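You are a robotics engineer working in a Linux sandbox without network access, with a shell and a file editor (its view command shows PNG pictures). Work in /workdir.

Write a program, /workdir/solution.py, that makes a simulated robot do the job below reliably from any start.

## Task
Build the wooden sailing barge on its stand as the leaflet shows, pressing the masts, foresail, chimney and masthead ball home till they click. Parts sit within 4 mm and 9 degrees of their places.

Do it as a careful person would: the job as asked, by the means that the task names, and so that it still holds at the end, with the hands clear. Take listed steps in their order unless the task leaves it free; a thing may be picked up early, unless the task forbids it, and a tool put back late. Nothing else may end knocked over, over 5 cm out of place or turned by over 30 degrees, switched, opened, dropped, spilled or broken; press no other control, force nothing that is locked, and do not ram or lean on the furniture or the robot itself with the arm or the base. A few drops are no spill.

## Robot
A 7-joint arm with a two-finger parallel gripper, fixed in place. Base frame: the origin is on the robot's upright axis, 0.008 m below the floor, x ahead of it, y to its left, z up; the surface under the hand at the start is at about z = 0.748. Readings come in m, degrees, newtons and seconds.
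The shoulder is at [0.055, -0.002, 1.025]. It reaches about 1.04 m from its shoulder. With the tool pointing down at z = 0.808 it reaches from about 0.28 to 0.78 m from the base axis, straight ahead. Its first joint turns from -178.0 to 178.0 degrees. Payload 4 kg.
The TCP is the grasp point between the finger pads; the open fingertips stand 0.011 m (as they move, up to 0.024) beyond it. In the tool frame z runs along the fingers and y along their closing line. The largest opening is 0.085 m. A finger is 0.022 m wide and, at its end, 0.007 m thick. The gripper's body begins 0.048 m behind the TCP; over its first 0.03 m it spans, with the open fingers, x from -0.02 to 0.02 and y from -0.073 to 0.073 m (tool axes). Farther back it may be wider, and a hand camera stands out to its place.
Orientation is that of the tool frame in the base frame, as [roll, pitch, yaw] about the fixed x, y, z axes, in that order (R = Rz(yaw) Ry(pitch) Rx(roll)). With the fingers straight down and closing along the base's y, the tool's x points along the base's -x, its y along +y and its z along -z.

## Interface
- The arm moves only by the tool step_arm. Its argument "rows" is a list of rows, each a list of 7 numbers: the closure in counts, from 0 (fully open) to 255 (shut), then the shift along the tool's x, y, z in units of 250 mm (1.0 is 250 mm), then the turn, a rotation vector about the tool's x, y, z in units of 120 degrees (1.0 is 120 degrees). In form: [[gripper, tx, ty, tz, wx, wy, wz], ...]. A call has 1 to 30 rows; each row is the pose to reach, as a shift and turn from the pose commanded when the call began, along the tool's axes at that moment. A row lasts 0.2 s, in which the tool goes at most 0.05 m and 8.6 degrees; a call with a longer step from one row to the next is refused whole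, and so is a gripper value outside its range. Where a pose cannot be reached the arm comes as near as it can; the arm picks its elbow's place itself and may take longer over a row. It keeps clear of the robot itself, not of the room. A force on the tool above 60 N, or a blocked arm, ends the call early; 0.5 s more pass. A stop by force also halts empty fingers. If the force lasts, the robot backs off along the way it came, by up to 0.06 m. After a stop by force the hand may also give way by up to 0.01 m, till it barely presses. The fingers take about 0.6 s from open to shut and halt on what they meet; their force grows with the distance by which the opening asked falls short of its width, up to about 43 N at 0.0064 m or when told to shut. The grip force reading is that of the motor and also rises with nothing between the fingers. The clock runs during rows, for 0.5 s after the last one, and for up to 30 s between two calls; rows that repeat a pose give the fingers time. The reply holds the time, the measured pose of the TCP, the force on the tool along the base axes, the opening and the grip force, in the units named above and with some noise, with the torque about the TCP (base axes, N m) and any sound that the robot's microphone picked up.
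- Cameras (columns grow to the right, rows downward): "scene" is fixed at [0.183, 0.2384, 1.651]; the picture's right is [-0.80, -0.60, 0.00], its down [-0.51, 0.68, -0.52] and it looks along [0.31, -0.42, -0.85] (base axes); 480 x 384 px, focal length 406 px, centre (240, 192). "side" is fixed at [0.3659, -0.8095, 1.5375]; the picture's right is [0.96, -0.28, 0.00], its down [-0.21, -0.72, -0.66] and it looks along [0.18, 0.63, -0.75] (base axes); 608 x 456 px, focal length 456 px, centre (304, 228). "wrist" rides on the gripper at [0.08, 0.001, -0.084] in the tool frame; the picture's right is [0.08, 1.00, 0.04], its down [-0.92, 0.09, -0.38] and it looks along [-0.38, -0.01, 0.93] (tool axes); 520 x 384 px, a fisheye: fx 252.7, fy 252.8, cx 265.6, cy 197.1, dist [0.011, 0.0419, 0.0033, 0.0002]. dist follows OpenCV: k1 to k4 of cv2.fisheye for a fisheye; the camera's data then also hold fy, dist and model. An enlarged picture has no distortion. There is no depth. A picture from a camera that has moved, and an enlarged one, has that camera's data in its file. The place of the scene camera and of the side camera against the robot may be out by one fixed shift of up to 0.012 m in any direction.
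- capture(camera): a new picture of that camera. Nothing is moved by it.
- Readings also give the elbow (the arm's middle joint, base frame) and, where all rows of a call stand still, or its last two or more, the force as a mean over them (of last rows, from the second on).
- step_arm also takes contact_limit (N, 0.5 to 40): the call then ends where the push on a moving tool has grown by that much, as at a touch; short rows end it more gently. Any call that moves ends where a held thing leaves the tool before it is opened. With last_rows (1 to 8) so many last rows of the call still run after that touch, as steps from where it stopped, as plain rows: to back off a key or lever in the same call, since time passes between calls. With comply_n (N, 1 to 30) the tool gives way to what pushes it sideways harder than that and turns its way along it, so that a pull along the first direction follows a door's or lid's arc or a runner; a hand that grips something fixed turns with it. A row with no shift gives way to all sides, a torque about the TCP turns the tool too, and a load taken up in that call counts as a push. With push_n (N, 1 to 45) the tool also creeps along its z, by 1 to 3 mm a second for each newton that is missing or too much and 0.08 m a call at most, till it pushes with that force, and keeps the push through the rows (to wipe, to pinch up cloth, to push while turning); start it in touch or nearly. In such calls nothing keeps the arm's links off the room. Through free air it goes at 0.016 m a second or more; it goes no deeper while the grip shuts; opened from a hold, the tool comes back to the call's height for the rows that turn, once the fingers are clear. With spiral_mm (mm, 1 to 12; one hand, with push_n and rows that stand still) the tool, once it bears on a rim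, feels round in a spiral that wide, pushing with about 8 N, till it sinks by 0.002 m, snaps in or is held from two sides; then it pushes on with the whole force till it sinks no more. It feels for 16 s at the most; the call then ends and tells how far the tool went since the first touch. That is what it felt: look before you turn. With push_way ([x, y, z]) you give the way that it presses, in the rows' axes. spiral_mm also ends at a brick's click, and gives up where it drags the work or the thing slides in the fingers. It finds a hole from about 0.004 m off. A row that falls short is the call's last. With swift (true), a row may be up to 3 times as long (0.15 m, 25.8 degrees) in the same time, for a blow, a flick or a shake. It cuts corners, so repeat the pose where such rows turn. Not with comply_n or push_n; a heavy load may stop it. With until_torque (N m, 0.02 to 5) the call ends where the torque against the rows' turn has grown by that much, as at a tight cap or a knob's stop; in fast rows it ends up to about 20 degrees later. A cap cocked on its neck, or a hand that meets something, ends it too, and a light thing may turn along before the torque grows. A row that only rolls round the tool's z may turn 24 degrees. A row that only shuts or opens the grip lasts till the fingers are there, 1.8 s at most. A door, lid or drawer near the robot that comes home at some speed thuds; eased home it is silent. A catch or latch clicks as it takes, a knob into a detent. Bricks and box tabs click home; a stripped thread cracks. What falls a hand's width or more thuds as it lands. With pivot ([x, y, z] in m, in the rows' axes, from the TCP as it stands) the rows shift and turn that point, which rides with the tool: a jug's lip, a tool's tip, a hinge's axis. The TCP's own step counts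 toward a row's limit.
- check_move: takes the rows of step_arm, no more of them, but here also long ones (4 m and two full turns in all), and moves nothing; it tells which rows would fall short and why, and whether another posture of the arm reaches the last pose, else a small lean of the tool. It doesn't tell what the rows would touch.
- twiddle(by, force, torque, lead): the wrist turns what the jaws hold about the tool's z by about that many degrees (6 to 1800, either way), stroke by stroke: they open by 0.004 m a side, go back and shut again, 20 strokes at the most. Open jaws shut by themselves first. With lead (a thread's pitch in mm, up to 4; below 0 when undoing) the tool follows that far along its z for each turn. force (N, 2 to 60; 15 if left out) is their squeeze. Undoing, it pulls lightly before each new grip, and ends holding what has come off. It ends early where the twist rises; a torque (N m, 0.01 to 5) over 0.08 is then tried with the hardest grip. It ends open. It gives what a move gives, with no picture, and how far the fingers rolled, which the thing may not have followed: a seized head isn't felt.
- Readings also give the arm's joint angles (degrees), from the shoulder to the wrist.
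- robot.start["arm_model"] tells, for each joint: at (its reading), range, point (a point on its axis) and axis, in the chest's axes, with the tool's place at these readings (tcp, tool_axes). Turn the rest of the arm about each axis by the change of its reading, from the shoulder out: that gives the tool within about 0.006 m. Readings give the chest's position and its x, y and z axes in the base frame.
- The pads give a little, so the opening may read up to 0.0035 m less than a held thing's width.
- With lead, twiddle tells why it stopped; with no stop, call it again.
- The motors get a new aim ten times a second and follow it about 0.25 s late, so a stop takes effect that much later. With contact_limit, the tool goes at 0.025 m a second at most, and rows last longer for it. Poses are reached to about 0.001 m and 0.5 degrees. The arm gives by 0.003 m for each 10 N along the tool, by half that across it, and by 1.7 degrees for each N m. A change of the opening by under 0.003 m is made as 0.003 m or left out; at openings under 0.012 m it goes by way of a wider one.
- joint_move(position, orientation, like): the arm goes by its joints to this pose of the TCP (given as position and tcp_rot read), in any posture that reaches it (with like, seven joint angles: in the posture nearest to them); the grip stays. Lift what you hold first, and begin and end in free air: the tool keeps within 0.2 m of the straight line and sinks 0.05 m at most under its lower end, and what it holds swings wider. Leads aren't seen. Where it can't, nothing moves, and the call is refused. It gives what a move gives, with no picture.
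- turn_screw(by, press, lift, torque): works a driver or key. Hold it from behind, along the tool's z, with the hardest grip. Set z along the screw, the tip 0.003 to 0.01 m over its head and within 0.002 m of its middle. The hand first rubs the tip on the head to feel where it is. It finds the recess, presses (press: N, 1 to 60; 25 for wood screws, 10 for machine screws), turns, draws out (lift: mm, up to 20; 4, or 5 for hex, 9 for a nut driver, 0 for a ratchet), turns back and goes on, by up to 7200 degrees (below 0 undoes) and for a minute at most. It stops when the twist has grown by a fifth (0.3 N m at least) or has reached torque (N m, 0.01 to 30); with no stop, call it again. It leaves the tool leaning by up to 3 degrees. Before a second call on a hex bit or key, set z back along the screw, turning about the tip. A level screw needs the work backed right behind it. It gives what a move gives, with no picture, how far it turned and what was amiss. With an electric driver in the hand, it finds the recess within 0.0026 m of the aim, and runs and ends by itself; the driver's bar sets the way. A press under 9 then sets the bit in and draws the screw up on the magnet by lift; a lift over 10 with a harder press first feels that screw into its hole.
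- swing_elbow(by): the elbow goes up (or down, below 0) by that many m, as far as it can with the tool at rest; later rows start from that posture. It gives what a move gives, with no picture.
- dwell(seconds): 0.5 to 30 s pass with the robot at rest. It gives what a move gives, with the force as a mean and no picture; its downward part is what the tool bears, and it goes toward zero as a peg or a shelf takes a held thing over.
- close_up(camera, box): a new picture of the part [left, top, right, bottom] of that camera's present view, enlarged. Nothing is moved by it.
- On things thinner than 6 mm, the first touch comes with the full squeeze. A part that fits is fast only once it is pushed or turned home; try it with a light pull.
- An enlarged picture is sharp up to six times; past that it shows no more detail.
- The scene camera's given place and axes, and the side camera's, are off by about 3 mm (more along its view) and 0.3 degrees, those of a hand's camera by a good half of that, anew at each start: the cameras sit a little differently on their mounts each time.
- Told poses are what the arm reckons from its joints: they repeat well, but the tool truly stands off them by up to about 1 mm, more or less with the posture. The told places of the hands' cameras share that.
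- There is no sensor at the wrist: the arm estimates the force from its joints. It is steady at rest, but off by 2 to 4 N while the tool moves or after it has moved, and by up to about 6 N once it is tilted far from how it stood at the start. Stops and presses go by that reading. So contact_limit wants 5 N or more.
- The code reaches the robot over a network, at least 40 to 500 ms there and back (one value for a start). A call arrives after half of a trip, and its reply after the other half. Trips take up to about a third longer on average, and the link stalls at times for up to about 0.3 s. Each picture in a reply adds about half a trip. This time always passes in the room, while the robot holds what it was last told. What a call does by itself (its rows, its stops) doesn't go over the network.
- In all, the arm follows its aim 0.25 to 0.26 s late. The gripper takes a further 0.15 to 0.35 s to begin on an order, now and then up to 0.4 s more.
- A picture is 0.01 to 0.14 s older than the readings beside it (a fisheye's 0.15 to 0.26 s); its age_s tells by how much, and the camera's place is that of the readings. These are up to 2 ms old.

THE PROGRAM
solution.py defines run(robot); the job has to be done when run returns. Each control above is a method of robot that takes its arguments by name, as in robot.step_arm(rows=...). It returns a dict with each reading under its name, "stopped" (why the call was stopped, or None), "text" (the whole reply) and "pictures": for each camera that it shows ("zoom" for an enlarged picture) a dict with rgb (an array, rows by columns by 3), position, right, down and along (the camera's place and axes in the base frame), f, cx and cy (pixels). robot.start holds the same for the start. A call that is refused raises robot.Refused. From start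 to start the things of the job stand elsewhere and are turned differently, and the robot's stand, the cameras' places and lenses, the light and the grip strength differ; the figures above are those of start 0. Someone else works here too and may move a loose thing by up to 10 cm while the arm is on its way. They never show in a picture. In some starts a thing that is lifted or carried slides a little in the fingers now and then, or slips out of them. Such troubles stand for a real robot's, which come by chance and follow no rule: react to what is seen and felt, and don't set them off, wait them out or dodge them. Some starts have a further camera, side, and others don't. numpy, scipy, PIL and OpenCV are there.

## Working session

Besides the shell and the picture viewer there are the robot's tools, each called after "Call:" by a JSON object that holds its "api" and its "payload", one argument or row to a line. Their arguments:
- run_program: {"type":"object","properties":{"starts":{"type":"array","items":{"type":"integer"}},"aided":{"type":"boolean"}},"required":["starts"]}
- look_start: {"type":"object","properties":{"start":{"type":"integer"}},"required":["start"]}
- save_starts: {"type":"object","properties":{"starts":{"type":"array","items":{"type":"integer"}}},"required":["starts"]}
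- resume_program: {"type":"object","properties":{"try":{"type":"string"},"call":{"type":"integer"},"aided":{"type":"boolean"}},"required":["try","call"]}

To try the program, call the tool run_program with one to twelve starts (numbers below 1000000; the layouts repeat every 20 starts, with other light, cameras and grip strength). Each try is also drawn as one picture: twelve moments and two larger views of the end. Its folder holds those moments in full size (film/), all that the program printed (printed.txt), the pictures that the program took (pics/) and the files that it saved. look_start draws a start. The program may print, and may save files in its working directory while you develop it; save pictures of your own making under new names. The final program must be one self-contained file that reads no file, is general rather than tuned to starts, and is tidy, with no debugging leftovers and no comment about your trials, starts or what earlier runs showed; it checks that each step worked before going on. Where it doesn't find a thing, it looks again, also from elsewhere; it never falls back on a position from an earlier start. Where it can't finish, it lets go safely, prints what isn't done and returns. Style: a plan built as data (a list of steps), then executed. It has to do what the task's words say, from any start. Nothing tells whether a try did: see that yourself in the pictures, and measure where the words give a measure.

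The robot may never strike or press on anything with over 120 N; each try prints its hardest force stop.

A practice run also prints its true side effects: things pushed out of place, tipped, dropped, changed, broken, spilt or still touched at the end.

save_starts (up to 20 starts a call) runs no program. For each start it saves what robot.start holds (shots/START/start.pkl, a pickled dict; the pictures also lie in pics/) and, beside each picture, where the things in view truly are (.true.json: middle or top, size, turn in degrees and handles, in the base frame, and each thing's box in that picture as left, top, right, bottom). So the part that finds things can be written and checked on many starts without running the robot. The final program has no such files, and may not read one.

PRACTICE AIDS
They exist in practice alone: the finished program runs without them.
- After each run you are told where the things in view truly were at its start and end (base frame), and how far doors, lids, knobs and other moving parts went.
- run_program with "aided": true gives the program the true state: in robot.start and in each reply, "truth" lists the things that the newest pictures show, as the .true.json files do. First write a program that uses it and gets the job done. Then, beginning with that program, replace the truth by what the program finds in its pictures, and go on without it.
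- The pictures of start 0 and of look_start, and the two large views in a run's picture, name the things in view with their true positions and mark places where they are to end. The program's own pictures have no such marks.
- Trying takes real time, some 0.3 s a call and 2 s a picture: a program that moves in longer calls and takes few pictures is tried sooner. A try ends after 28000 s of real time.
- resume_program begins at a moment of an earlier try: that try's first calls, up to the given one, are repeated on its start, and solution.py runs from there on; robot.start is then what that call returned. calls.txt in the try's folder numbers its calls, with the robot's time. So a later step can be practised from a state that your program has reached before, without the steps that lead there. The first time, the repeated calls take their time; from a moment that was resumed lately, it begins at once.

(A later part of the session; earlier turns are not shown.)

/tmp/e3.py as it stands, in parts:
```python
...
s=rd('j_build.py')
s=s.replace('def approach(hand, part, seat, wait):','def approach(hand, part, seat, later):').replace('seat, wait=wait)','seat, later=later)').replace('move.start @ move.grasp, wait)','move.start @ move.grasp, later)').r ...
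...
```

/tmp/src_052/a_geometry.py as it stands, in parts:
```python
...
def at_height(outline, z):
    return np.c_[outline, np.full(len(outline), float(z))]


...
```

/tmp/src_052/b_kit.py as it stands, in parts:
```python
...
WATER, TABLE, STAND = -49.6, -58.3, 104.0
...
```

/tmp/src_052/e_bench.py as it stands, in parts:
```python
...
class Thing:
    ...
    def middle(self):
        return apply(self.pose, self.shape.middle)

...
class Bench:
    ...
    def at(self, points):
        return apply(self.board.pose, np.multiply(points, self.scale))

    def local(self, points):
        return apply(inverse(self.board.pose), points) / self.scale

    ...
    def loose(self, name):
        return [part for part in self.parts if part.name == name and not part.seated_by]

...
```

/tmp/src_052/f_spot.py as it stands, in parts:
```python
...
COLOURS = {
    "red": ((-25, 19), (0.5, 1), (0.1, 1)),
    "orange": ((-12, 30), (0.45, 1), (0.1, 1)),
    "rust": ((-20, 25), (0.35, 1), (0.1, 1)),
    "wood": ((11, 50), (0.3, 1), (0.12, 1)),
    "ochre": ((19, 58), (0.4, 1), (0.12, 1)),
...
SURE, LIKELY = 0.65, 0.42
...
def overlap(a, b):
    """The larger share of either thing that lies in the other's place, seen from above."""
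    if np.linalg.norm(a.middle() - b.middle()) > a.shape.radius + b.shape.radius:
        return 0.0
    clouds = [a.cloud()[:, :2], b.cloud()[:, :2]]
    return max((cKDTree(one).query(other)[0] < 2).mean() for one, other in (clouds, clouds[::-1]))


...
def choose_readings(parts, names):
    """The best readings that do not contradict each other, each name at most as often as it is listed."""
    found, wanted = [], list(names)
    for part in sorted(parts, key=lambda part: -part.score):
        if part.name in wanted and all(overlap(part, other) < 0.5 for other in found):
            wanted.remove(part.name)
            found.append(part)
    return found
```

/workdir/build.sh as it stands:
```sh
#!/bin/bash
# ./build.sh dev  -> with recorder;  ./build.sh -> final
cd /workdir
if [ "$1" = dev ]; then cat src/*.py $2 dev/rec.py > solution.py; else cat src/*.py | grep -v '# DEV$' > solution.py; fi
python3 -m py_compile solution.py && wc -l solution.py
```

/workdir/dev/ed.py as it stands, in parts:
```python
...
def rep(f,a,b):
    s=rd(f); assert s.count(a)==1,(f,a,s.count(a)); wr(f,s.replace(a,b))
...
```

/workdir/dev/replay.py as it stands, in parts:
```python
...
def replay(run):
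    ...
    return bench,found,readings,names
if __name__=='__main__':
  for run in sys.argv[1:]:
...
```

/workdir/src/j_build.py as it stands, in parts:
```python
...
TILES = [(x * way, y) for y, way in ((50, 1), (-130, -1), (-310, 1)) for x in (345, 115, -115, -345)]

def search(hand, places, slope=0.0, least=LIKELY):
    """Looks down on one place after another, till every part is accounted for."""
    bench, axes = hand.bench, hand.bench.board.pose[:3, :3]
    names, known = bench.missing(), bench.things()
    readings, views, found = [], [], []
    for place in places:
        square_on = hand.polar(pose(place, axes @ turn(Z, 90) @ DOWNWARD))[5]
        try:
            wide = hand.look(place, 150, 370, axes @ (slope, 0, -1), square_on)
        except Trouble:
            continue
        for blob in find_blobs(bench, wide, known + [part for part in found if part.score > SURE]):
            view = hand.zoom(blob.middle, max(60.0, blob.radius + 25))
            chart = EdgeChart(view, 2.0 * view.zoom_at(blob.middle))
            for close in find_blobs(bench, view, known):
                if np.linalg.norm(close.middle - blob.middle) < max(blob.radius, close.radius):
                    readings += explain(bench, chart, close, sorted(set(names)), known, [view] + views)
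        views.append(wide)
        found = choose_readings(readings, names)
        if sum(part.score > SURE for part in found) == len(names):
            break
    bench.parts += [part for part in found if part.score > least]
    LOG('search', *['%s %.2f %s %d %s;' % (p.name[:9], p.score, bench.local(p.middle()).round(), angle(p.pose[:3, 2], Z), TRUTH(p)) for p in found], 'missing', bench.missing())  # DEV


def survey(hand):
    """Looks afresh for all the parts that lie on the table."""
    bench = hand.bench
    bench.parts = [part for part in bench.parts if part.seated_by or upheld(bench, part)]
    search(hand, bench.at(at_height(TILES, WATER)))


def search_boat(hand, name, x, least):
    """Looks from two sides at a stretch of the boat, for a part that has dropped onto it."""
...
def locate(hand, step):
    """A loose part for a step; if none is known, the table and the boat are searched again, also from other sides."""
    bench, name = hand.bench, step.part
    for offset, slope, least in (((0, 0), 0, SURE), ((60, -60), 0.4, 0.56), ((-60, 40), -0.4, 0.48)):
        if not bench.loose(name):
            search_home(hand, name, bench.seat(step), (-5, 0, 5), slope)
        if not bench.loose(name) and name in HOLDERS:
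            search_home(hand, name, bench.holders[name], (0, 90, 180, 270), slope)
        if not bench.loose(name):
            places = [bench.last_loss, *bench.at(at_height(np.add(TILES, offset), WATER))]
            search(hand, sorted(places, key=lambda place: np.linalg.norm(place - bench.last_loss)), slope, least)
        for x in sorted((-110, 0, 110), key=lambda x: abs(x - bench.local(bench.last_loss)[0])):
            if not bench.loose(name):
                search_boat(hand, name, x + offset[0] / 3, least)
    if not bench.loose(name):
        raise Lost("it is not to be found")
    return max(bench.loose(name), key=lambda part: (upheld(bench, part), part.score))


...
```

```bash
cd /workdir && python3 - <<'E'
exec(open('/workdir/dev/ed.py').read())
rep('src/f_spot.py','"red": ((-25, 19), (0.5, 1), (0.1, 1)),','"red": ((-25, 15), (0.55, 1), (0.1, 1)),')
rep('src/f_spot.py','''    """The best readings that do not contradict each other, each name at most as often as it is listed."""
    found, wanted = [], list(names)
    for part in sorted(parts, key=lambda part: -part.score):
        if part.name in wanted and all(overlap(part, other) < 0.5 for other in found):
            wanted.remove(part.name)
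            found.append(part)
    return found
''','''    """The best set of readings that do not contradict each other, each name at most as often as it is listed."""
    def in_turn(readings):
        found, wanted = [], list(names)
        for part in readings:
            if part.name in wanted and all(overlap(part, other) < 0.5 for other in found):
                wanted.remove(part.name)
                found.append(part)
        return found

    parts = sorted(parts, key=lambda part: -part.score)
    sets = [in_turn(parts)]
    for rival in parts:
        if rival.score > SURE and all(overlap(rival, part) < 0.5 for found in sets for part in found if part.name == rival.name):
            sets.append(in_turn([rival] + parts))
    return max(sets, key=lambda found: sum(max(part.score - 0.6, 0) for part in found))
''')
rep('src/j_build.py','''def survey(hand):
    """Looks afresh for all the parts that lie on the table."""''','''def survey(hand, least=LIKELY):
    """Looks afresh for all the parts that lie on the table, of which one may have been taken for another."""''')
rep('src/j_build.py','''    search(hand, bench.at(at_height(TILES, WATER)))
''','''    search(hand, bench.at(at_height(TILES, WATER)), 0.0, least)
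''')
rep('src/j_build.py','def search(hand, places, slope=0.0, least=LIKELY):','def search(hand, places, slope, least):')
rep('src/j_build.py','''                search_boat(hand, name, x + offset[0] / 3, least)
''','''                search_boat(hand, name, x + offset[0] / 3, least)
        if not bench.loose(name) and least == SURE:
            survey(hand, 0.56)
''')
E
grep -n 'search(hand' src/*.py | cut -c1-140
cat > /tmp/rp.py <<'E'
import sys
src=open('/workdir/dev/replay.py').read().replace("if __name__=='__main__':","if False:")
exec(src)
def old(parts,names):
    found, wanted = [], list(names)
    for part in sorted(parts, key=lambda part: -part.score):
        if part.name in wanted and all(overlap(part, other) < 0.5 for other in found):
            wanted.remove(part.name); found.append(part)
    return found
for run in sys.argv[1:]:
    if run=='lax': COLOURS['red']=((-25,19),(.5,1),(.1,1)); continue
    b,found,readings,names=replay(run); t=time.time(); choose_readings(readings,names); t=time.time()-t; o=old(readings,names)
    f=lambda L:['%s %.2f %s'%(p.name[:9],p.score,b.local(p.middle()).round()) for p in L]
    riv=[(r.score-p.score,r.name[:9],p.name[:9]) for p in found for r in readings if r.name!=p.name and r.score>.55 and overlap(r,p)>=.5]
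    print(run[-12:],len(found),'of',len(names),'%.2fs'%t,'min %.2f'%min(p.score for p in found),'new',f(set(found)-set(o)),'old',f(set(o)-set(found)),'rival',riv and '%.2f %s@%s'%max(riv),flush=True)
E
(timeout 560 python3 /tmp/rp.py 053_start195 053_start198 053_start182 052_start187 047_start150 049_start148 049_start158 052_start193 lax 053_start195 &
timeout 560 python3 /tmp/rp.py 053_start189 053_start190 053_start192 053_start196 053_start197 053_start199 053_start200 053_start202 053_start222 047_start156; wait) 2>&1 | cut -c1-260
```

```text
src/j_build.py:6:def search(hand, places, slope=0.0, least=LIKELY):
src/j_build.py:35:    search(hand, bench.at(at_height(TILES, WATER)))
src/j_build.py:87:            search(hand, sorted(places, key=lambda place: np.linalg.norm(place - bench.last_loss)), slope, least)
053_start195 14 of 15 0.01s min 0.81 new [] old [] rival -0.02 masthead @barrel
053_start189 15 of 15 0.00s min 0.64 new [] old [] rival -0.00 port leeb@starboard
053_start198 15 of 15 0.00s min 0.56 new [] old [] rival -0.11 port leeb@starboard
053_start190 15 of 15 0.00s min 0.68 new [] old [] rival -0.17 port leeb@starboard
053_start182 15 of 15 0.00s min 0.71 new [] old [] rival -0.28 topsail@port leeb
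053_start192 15 of 15 0.00s min 0.69 new [] old [] rival -0.04 starboard@port leeb
052_start187 15 of 15 0.00s min 0.70 new [] old [] rival -0.28 deck cabi@short hat
053_start196 15 of 15 0.00s min 0.71 new [] old [] rival -0.15 port leeb@starboard
047_start150 15 of 15 0.00s min 0.69 new [] old [] rival -0.18 port leeb@starboard
053_start197 15 of 15 0.00s min 0.68 new [] old [] rival -0.20 port leeb@starboard
049_start148 15 of 15 0.00s min 0.70 new [] old [] rival -0.15 starboard@port leeb
053_start199 15 of 15 0.00s min 0.70 new [] old [] rival -0.09 port leeb@starboard
053_start200 15 of 15 0.00s min 0.72 new [] old [] rival -0.02 port leeb@starboard
053_start202 15 of 15 0.00s min 0.68 new [] old [] rival []
049_start158 15 of 15 0.01s min 0.52 new [] old [] rival -0.14 port leeb@starboard
053_start222 15 of 15 0.00s min 0.69 new [] old [] rival -0.10 deck cabi@long hatc
052_start193 15 of 15 0.01s min 0.62 new [] old [] rival -0.29 starboard@port leeb
047_start156 15 of 15 0.00s min 0.65 new [] old [] rival -0.27 port leeb@starboard
053_start195 14 of 15 0.01s min 0.81 new [] old [] rival -0.02 masthead @barrelTraceback (most recent call last):
  File "<stdin>", line 2, in <module>
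  File "<string>", line 6, in rep
  File "<string>", line 3, in rd
FileNotFoundError: [Errno 2] No such file or directory: '/workdir/src/src/f_spot.py'
```

```bash
cd /workdir && grep -v '^  #' runs/053_start189/log.txt | grep -B14 -A6 TROUBLE | cut -c1-210
```

```text
watch [-0.34 -0.69  0.5 ]
hold port leeboard [0.79, 0.8] [184, 146] 0.83 slid [ 1.04 -0.38  0.78] turned [0.63 0.64 0.2 ] vs truth 
line_up [-1.21 -1.2  12.48] 0.76
host hull [0.55 0.37 0.35] [ 0.74 -0.12 -0.  ] boat [-1.29  0.62 -0.  ]
watch [-0.87 -0.88  0.3 ]
hold port leeboard [0.8, 0.69] [184, 146] 0.82 slid [ 1.51 -0.46  0.14] turned [0.69 0.3  0.18] vs truth 
line_up [0.04 0.3  1.31] 0.70
insert port leeboard off [-0.3   0.23  1.63]
host hull [0.28 0.26 0.25] [ 0.09 -0.09  0.  ] boat [-1.2  0.7 -0. ]
refind board 0.70 [-0.34 -0.53 -0.  ] 0.09
refind hull 0.83 [ 1.74 -0.17  0.  ] 0.20
inspect port leeboard 1 0.73 [-0.5  -0.25  4.95] [-0.48 -4.25  0.31]
host hull [0.62 0.36 0.54] [ 0.6  -0.87  0.  ] boat [1.24 1.   0.  ]
inspect port leeboard 2 0.73 [-1.16 -1.38  3.92] [-0.65 -2.87 -0.4 ]
TROUBLE port leeboard it did not stay on its seat
recognise port leeboard 1 score 0.82 moved [-0.31 -1.17 -4.86] axis 0.6 up [ 0.04 -0.02  1.  ] other 0.00 vs truth 
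recognise port leeboard 2 score 0.73 moved [-0.19  0.15  1.47] axis 1.0 up [0.05 0.   1.  ] other 0.00 vs truth 
take port leeboard cost 0.50 width 17.88 opening 29.88 polar [ -3. 697. 831.  -2.  -8.   6.] put [ -3. 699. 831.   1.  -8.   6.] axis [1. 0. 0.] tip [ 0. -2.  5.]
lifts boat? 0.50 0.36 0.42 0.26
watch [-0.58  0.08 -0.5 ]
hold port leeboard [0.81, 0.08] [210, 136] 0.75 slid [ 1.55 -0.38 -1.87] turned [ 1.69 -0.15  0.27] vs truth 
--
hold barrel [0.79, 0.17] [174, 84] 0.80 slid [-0.57 -0.07  1.24] turned [ 1.02 -2.29  1.9 ] vs truth 
host long hatch cover [0.73 0.62 0.66] [-0.42  0.37  0.  ] boat [-0.73 -0.83  0.01]
watch [0. 0. 0.]
hold barrel [0.82, 0.0] [182, 0] 0.82 slid [0.01 0.01 0.05] turned [0.06 0.36 0.18] vs truth 
line_up [ 0.04 -0.49 11.51] 0.48
host long hatch cover [0.82 0.66 0.59] [0.37 0.42 0.  ] boat [-1.11 -0.46  0.01]
watch [0. 0. 0.]
hold barrel [0.88, 0.0] [179, 0] 0.88 slid [-0.01  0.03  0.04] turned [0.05 0.38 0.16] vs truth 
line_up [-0.43 -0.38  0.48] 0.54
insert barrel off [ 0.44 -1.58 -1.19]
host long hatch cover [0.79 0.73 0.66] [-0.77  1.17 -0.  ] boat [-2.26 -1.15  0.01]
inspect barrel 1 0.65 [-0.3   0.39  4.57] [-3.63 -2.45  0.27]
host long hatch cover [0.63 0.6  0.6 ] [0.07 0.23 0.  ] boat [-2.47 -1.07  0.01]
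inspect barrel 2 0.51 [-2.8   2.    3.99] [-0.12  1.86  0.26]
TROUBLE barrel it did not stay on its seat
recognise barrel 1 score 0.90 moved [ 1.6  -0.21 -3.93] axis 1.8 up [-0.   -0.01  1.  ] other 0.00 vs truth 
recognise barrel 2 score 0.70 moved [-1.73  0.54  0.45] axis 1.5 up [-0.02  0.    1.  ] other 0.00 vs truth 
take barrel cost 0.10 width 20.02 opening 32.02 polar [  2. 657. 845.  -1.  -0.  91.] put [  2. 658. 845.   0.  -0. -90.] axis [0. 1. 0.] tip [0. 0. 3.]
lifts boat? 0.59 0.23 0.20 0.15
watch [1.08 0.32 0.45]
hold barrel [0.71, 0.64] [154, 49] 0.74 slid [ 0.84 -0.19 -0.94] turned [ 0.32 -1.19  0.05] vs truth 
```

```bash
cd /workdir && python3 - <<'E'
exec(open('/workdir/dev/ed.py').read())
rep('f_spot.py','"red": ((-25, 19), (0.5, 1), (0.1, 1)),','"red": ((-25, 15), (0.55, 1), (0.1, 1)),')
rep('f_spot.py','''    """The best readings that do not contradict each other, each name at most as often as it is listed."""
    found, wanted = [], list(names)
    for part in sorted(parts, key=lambda part: -part.score):
        if part.name in wanted and all(overlap(part, other) < 0.5 for other in found):
            wanted.remove(part.name)
            found.append(part)
    return found
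''','''    """The best set of readings that do not contradict each other, each name at most as often as it is listed."""
    def in_turn(readings):
        found, wanted = [], list(names)
        for part in readings:
            if part.name in wanted and all(overlap(part, other) < 0.5 for other in found):
                wanted.remove(part.name)
                found.append(part)
        return found

    parts = sorted(parts, key=lambda part: -part.score)
    sets = [in_turn(parts)]
    for rival in parts:
        if rival.score > SURE and all(overlap(rival, part) < 0.5 for found in sets for part in found if part.name == rival.name):
            sets.append(in_turn([rival] + parts))
    return max(sets, key=lambda found: sum(max(part.score - 0.6, 0) for part in found))
''')
rep('j_build.py','''def survey(hand):
    """Looks afresh for all the parts that lie on the table."""''','''def survey(hand, least=LIKELY):
    """Looks afresh for all the parts that lie on the table, of which one may have been taken for another."""''')
rep('j_build.py','''    search(hand, bench.at(at_height(TILES, WATER)))
''','''    search(hand, bench.at(at_height(TILES, WATER)), 0.0, least)
''')
rep('j_build.py','def search(hand, places, slope=0.0, least=LIKELY):','def search(hand, places, slope, least):')
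rep('j_build.py','''                search_boat(hand, name, x + offset[0] / 3, least)
''','''                search_boat(hand, name, x + offset[0] / 3, least)
        if not bench.loose(name) and least == SURE:
            survey(hand, 0.56)
''')
E
grep -n 'search(hand' src/*.py | cut -c1-140
(timeout 560 python3 /tmp/rp.py 053_start195 053_start198 053_start182 052_start187 047_start150 049_start148 049_start158 052_start193 lax 053_start195 &
timeout 560 python3 /tmp/rp.py 053_start189 053_start190 053_start192 053_start196 053_start197 053_start199 053_start200 053_start202 053_start222 047_start156; wait) 2>&1 | cut -c1-260
```

```text
src/j_build.py:6:def search(hand, places, slope, least):
src/j_build.py:35:    search(hand, bench.at(at_height(TILES, WATER)), 0.0, least)
src/j_build.py:87:            search(hand, sorted(places, key=lambda place: np.linalg.norm(place - bench.last_loss)), slope, least)
053_start195 15 of 15 0.01s min 0.81 new [] old [] rival -0.24 port leeb@starboard
053_start198 15 of 15 0.02s min 0.56 new [] old [] rival -0.11 port leeb@starboard
053_start189 15 of 15 0.02s min 0.64 new [] old [] rival -0.00 port leeb@starboard
053_start182 15 of 15 0.02s min 0.71 new [] old [] rival -0.28 topsail@port leeb
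053_start190 15 of 15 0.02s min 0.68 new [] old [] rival -0.17 port leeb@starboard
052_start187 15 of 15 0.01s min 0.70 new [] old [] rival -0.28 deck cabi@short hat
053_start192 15 of 15 0.02s min 0.69 new [] old [] rival -0.04 starboard@port leeb
047_start150 15 of 15 0.01s min 0.69 new [] old [] rival -0.18 port leeb@starboard
053_start196 15 of 15 0.02s min 0.71 new [] old [] rival -0.15 port leeb@starboard
049_start148 15 of 15 0.01s min 0.70 new [] old [] rival -0.15 starboard@port leeb
053_start197 15 of 15 0.01s min 0.68 new [] old [] rival -0.20 port leeb@starboard
053_start199 15 of 15 0.01s min 0.70 new [] old [] rival -0.09 port leeb@starboard
053_start200 15 of 15 0.02s min 0.72 new [] old [] rival -0.02 port leeb@starboard
053_start202 15 of 15 0.02s min 0.68 new [] old [] rival []
049_start158 15 of 15 0.03s min 0.52 new [] old [] rival -0.14 port leeb@starboard
053_start222 15 of 15 0.01s min 0.69 new [] old [] rival -0.10 deck cabi@long hatc
052_start193 15 of 15 0.03s min 0.62 new [] old [] rival -0.29 starboard@port leeb
053_start195 15 of 15 0.02s min 0.81 new ['masthead  0.81 [ -89. -192.  -40.]', 'barrel 0.82 [  63. -194.  -38.]'] old ['masthead  0.90 [  62. -195.  -39.]'] rival 0.07 masthead @barrel
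047_start156 15 of 15 0.02s min 0.65 new [] old [] rival -0.27 port leeb@starboard
```

```bash
cd /workdir && grep -E '^hull|^scene' runs/053_*/log.txt | cut -c10-120; cat src/i_survey.py
```

```text
start182/log.txt:scene camera 0.78 [ 6.18 -1.48  0.41] [ 0.02 -0.04  0.02]
start182/log.txt:hull [634.7    2.73 795.41] scale 0.9810 mount [-0.27 -1.24  2.2 ]
start189/log.txt:scene camera 0.77 [-18.25 -10.53   4.65] [-0.03  0.04  0.08]
start189/log.txt:hull [721.45 -27.02 801.18] scale 1.0482 mount [ 1.97 -1.56  0.22]
start190/log.txt:scene camera 0.74 [-0.76 -5.97  0.53] [-0.16  0.09  0.04]
start190/log.txt:hull [ 686.85 -152.71  796.91] scale 0.9626 mount [ 0.02 -1.41 -2.71]
start192/log.txt:scene camera 0.79 [-8.76 -6.12  5.34] [0.1  0.   0.12]
start192/log.txt:hull [671.06  30.93 805.85] scale 0.9956 mount [-0.71 -1.68  1.58]
start195/log.txt:scene camera 0.80 [-5.79  6.52 -4.88] [-0.07  0.04  0.16]
start195/log.txt:hull [656.02 -55.43 801.28] scale 0.9909 mount [ 0.94 -1.01  0.84]
start196/log.txt:scene camera 0.79 [-4.55 -5.41 -4.23] [-0.09  0.01 -0.12]
start196/log.txt:hull [666.04 -30.7  786.53] scale 0.9707 mount [-1.25 -2.87 -1.1 ]
start197/log.txt:scene camera 0.74 [-3.48 -2.73 -0.27] [-0.07  0.06  0.1 ]
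start197/log.txt:hull [ 699.66 -120.16  805.05] scale 0.9670 mount [-0.53  0.49 -1.27]
start198/log.txt:scene camera 0.76 [7.59 1.79 6.64] [-0.01  0.02  0.14]
start198/log.txt:hull [703.29  -2.04 809.63] scale 1.0391 mount [-0.03 -1.59 -0.56]
start199/log.txt:scene camera 0.80 [-6.14  2.93 -3.57] [ 0.03  0.03 -0.24]
start199/log.txt:hull [705.47 -26.75 787.08] scale 0.9722 mount [-0.33 -0.35 -2.78]
start200/log.txt:scene camera 0.81 [-0.31 -2.12  3.68] [-0.06 -0.06 -0.03]
start200/log.txt:hull [ 674.32 -193.23  806.37] scale 0.9954 mount [-2.01  0.6  -1.52]
start202/log.txt:scene camera 0.74 [ 1.25 -7.2   0.76] [-0.1   0.04  0.06]
start202/log.txt:hull [635.1    2.58 795.51] scale 0.9814 mount [ 0.35 -2.57 -2.11]
start222/log.txt:scene camera 0.80 [1.23 6.87 4.43] [-0.05  0.05  0.1 ]
start222/log.txt:hull [634.59   2.06 795.87] scale 0.9804 mount [-0.47 -1.41  1.38]
# ---------------------------------------------------------------- finding the hull

# Place along the hull, line of sight in the hull's axes, and spin of the hand.
HULL_VIEWS = [(90, (0.6, 0.3, -1), 90), (-90, (-0.3, 0.3, -1), 90), (0, (0, 0.8, -1), 0), (30, (0, 0, -1), 0),
              (-90, (-0.6, 0.3, -1), -90), (90, (0.3, 0.3, -1), -90)]


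def find_hull(hand):
    """Finds the board in a fixed camera, then measures the hull closely with the hand's camera."""
    hand.jump(hand.from_polar(np.r_[hand.polar(hand.aim)[:3], 0, 0, 0])[0])
    level = hand.shoulder[2] - 275
    cameras = [name for name in ("scene", "side") if name in hand.robot.start["pictures"]]
    for bearing, camera in itertools.product((None, 70, -70), cameras):
        if bearing is not None:
            hand.jump(hand.from_polar([bearing, 350, level + 330, 0, 0, 0])[0])
        score, T = find_board(View(hand.robot.capture(camera=camera)["pictures"][camera], np.eye(4)), level)
        if score < 0.25:
            continue
        hand.bench = Bench(shifted(T, 20 * Z), 1.0)
        views = [hand.look(T[:3, 3], 190, 380, spin=0)]
        support, T = place_level(hand.bench.hull.shape, T, views[0], range(-30, 31, 10))
        if support > 0.45:
            break
    else:
        raise Trouble("the hull is not to be seen")
    hand.bench, scale = Bench(T, 1.0), 1.0
    hand.bench.expect_masts()
    for x, sight, spin in HULL_VIEWS:
        views.append(hand.look(apply(T, (x, 0, 0)), 85, 230, T[:3, :3] @ sight, spin))
        if len(views) in (2, len(HULL_VIEWS) + 1):
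            T, scale, hand.mount = measure_hull(views, T, scale, hand.mount)
    hand.bench = Bench(T, scale)
    hand.bench.expect_masts()


def measure_scene_camera(hand):
    """Finds the fixed camera's true place by the measured hull, with the arm drawn back."""
    hull = hand.bench.hull
    hand.travel(hand.rest())
    picture = hand.close_up("scene", camera_pose(hand.robot.start["pictures"]["scene"]), hull.pose[:3, 3], 190)
    view = View(picture, np.eye(4))
    _, T = place_level(hull.shape, hull.pose, view)
    T = fit_pose(hull.shape, T, [view], trust(8, 0.3), anchor=hull.pose, most=1500)
    LOG('scene camera', edge_support(hull.shape, T, [view]), T[:3, 3] - hull.pose[:3, 3], turn_vector((hull.pose @ inverse(T))[:3, :3]))  # DEV
    if edge_support(hull.shape, T, [view]) > LIKELY:
        hand.scene_mount = hull.pose @ inverse(T)


def find_boat_again(hand):
    """The board lies loose on the table and the boat on the board: finds both, and returns a view of the boat."""
    bench = hand.bench
    hull, board, blockers = bench.hull, bench.board, bench.blockers(bench.hull, bench.board)
    wide = hand.look(hull.pose[:3, 3], 370, 380, spin=0)
    support, T = place_level(board.shape, board.pose, wide, blockers=bench.blockers(board))
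    LOG('refind board', support, (inverse(board.pose) @ T)[:3, 3], apart(T, board.pose)[1])  # DEV
    if support > LIKELY and np.greater(apart(T, board.pose), (4, 1)).any():
        board.pose = T
    whole = hand.zoom(hull.pose[:3, 3], 220)
    _, T = place_level(hull.shape, hull.pose, whole, blockers=blockers)
    views = [hand.look(apply(T, (x, 0, 0)), 80, 260, T[:3, :3] @ (0, 0.4, -1), 0) for x in (-110, 110)]
    blockers = [(shape, T @ inverse(hull.pose) @ at) for shape, at in blockers]
    T = fit_pose(hull.shape, T, views, trust((9, 9, 0.03), (0.03, 0.03, 3)), most=1500, blockers=blockers)
    LOG('refind hull', edge_support(hull.shape, T, views, blockers), (inverse(hull.pose) @ T)[:3, 3], apart(T, hull.pose)[1])  # DEV
    if edge_support(hull.shape, T, views, blockers) < LIKELY:
        raise Trouble("the hull is not where it was")
    motion = T @ inverse(hull.pose)
    for thing in bench.boat():
        thing.pose = motion @ thing.pose
    return whole


def is_amiss(bench, part, views):
    """Whether pictures show the place where a part was seated, but not the part.

    One that has clicked is fast, and one that bears loose parts is in its place as long as they are.
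    """
    borne = [other.seated_by for other in bench.boat()[1:] if other.seated_by.host == part.name]
    if part.seated_by.clicks or not all(step.clicks for step in borne):
        return False
    shape, blockers = part.shape, bench.blockers(part, bench.board)

    def is_open(view):
        dots = shape.dots[shape.visible_dots(apply(inverse(part.pose), view.eye))]
        return in_sight(apply(part.pose, dots), view, blockers).mean() > 0.4

    views = list(filter(is_open, views))
    fits = [fit_pose(shape, part.pose, views, trust(reach / 2, 2), (reach, 1.2, 0.6), blockers=blockers) for reach in (1.5, 4)]
    if views: LOG('amiss?', part.name, len(views), *['%.2f/%.2f/%.1f' % (edge_support(shape, T, views, blockers), colour_support(shape, T, views, blockers), apart(T, part.pose)[0]) for T in fits])  # DEV
    return bool(views) and all(max(apart(T, part.pose)) > 4.5 or agreement(shape, T, views, blockers) < 0.38 for T in fits)


def look_over(hand):
    """Finds the boat again and sees whether its parts are still on their seats; those that are not are due again."""
    bench = hand.bench
    whole = find_boat_again(hand)
    if bench.missing():
        return
    for part in sorted(bench.boat()[1:], key=lambda part: -part.pose[2, 3]):
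        if is_amiss(bench, part, [whole]):
            sights = [bench.hull.pose[:3, :3] @ (0, slope, -1) for slope in (0.2, 0.8)]
            if is_amiss(bench, part, [hand.look(part.middle(), 70, 230, sight) for sight in sights]):
                LOG('GONE', part.name); print('GONE', part.name)  # DEV
                bench.forget(part)
```

```bash
cd /workdir && ./build.sh dev && rm -rf /tmp/src_054 && cp -r src /tmp/src_054 && df -h /workdir | tail -1
```

```text
2476 solution.py
/dev/vda        252G   13G   70G  15% /
```

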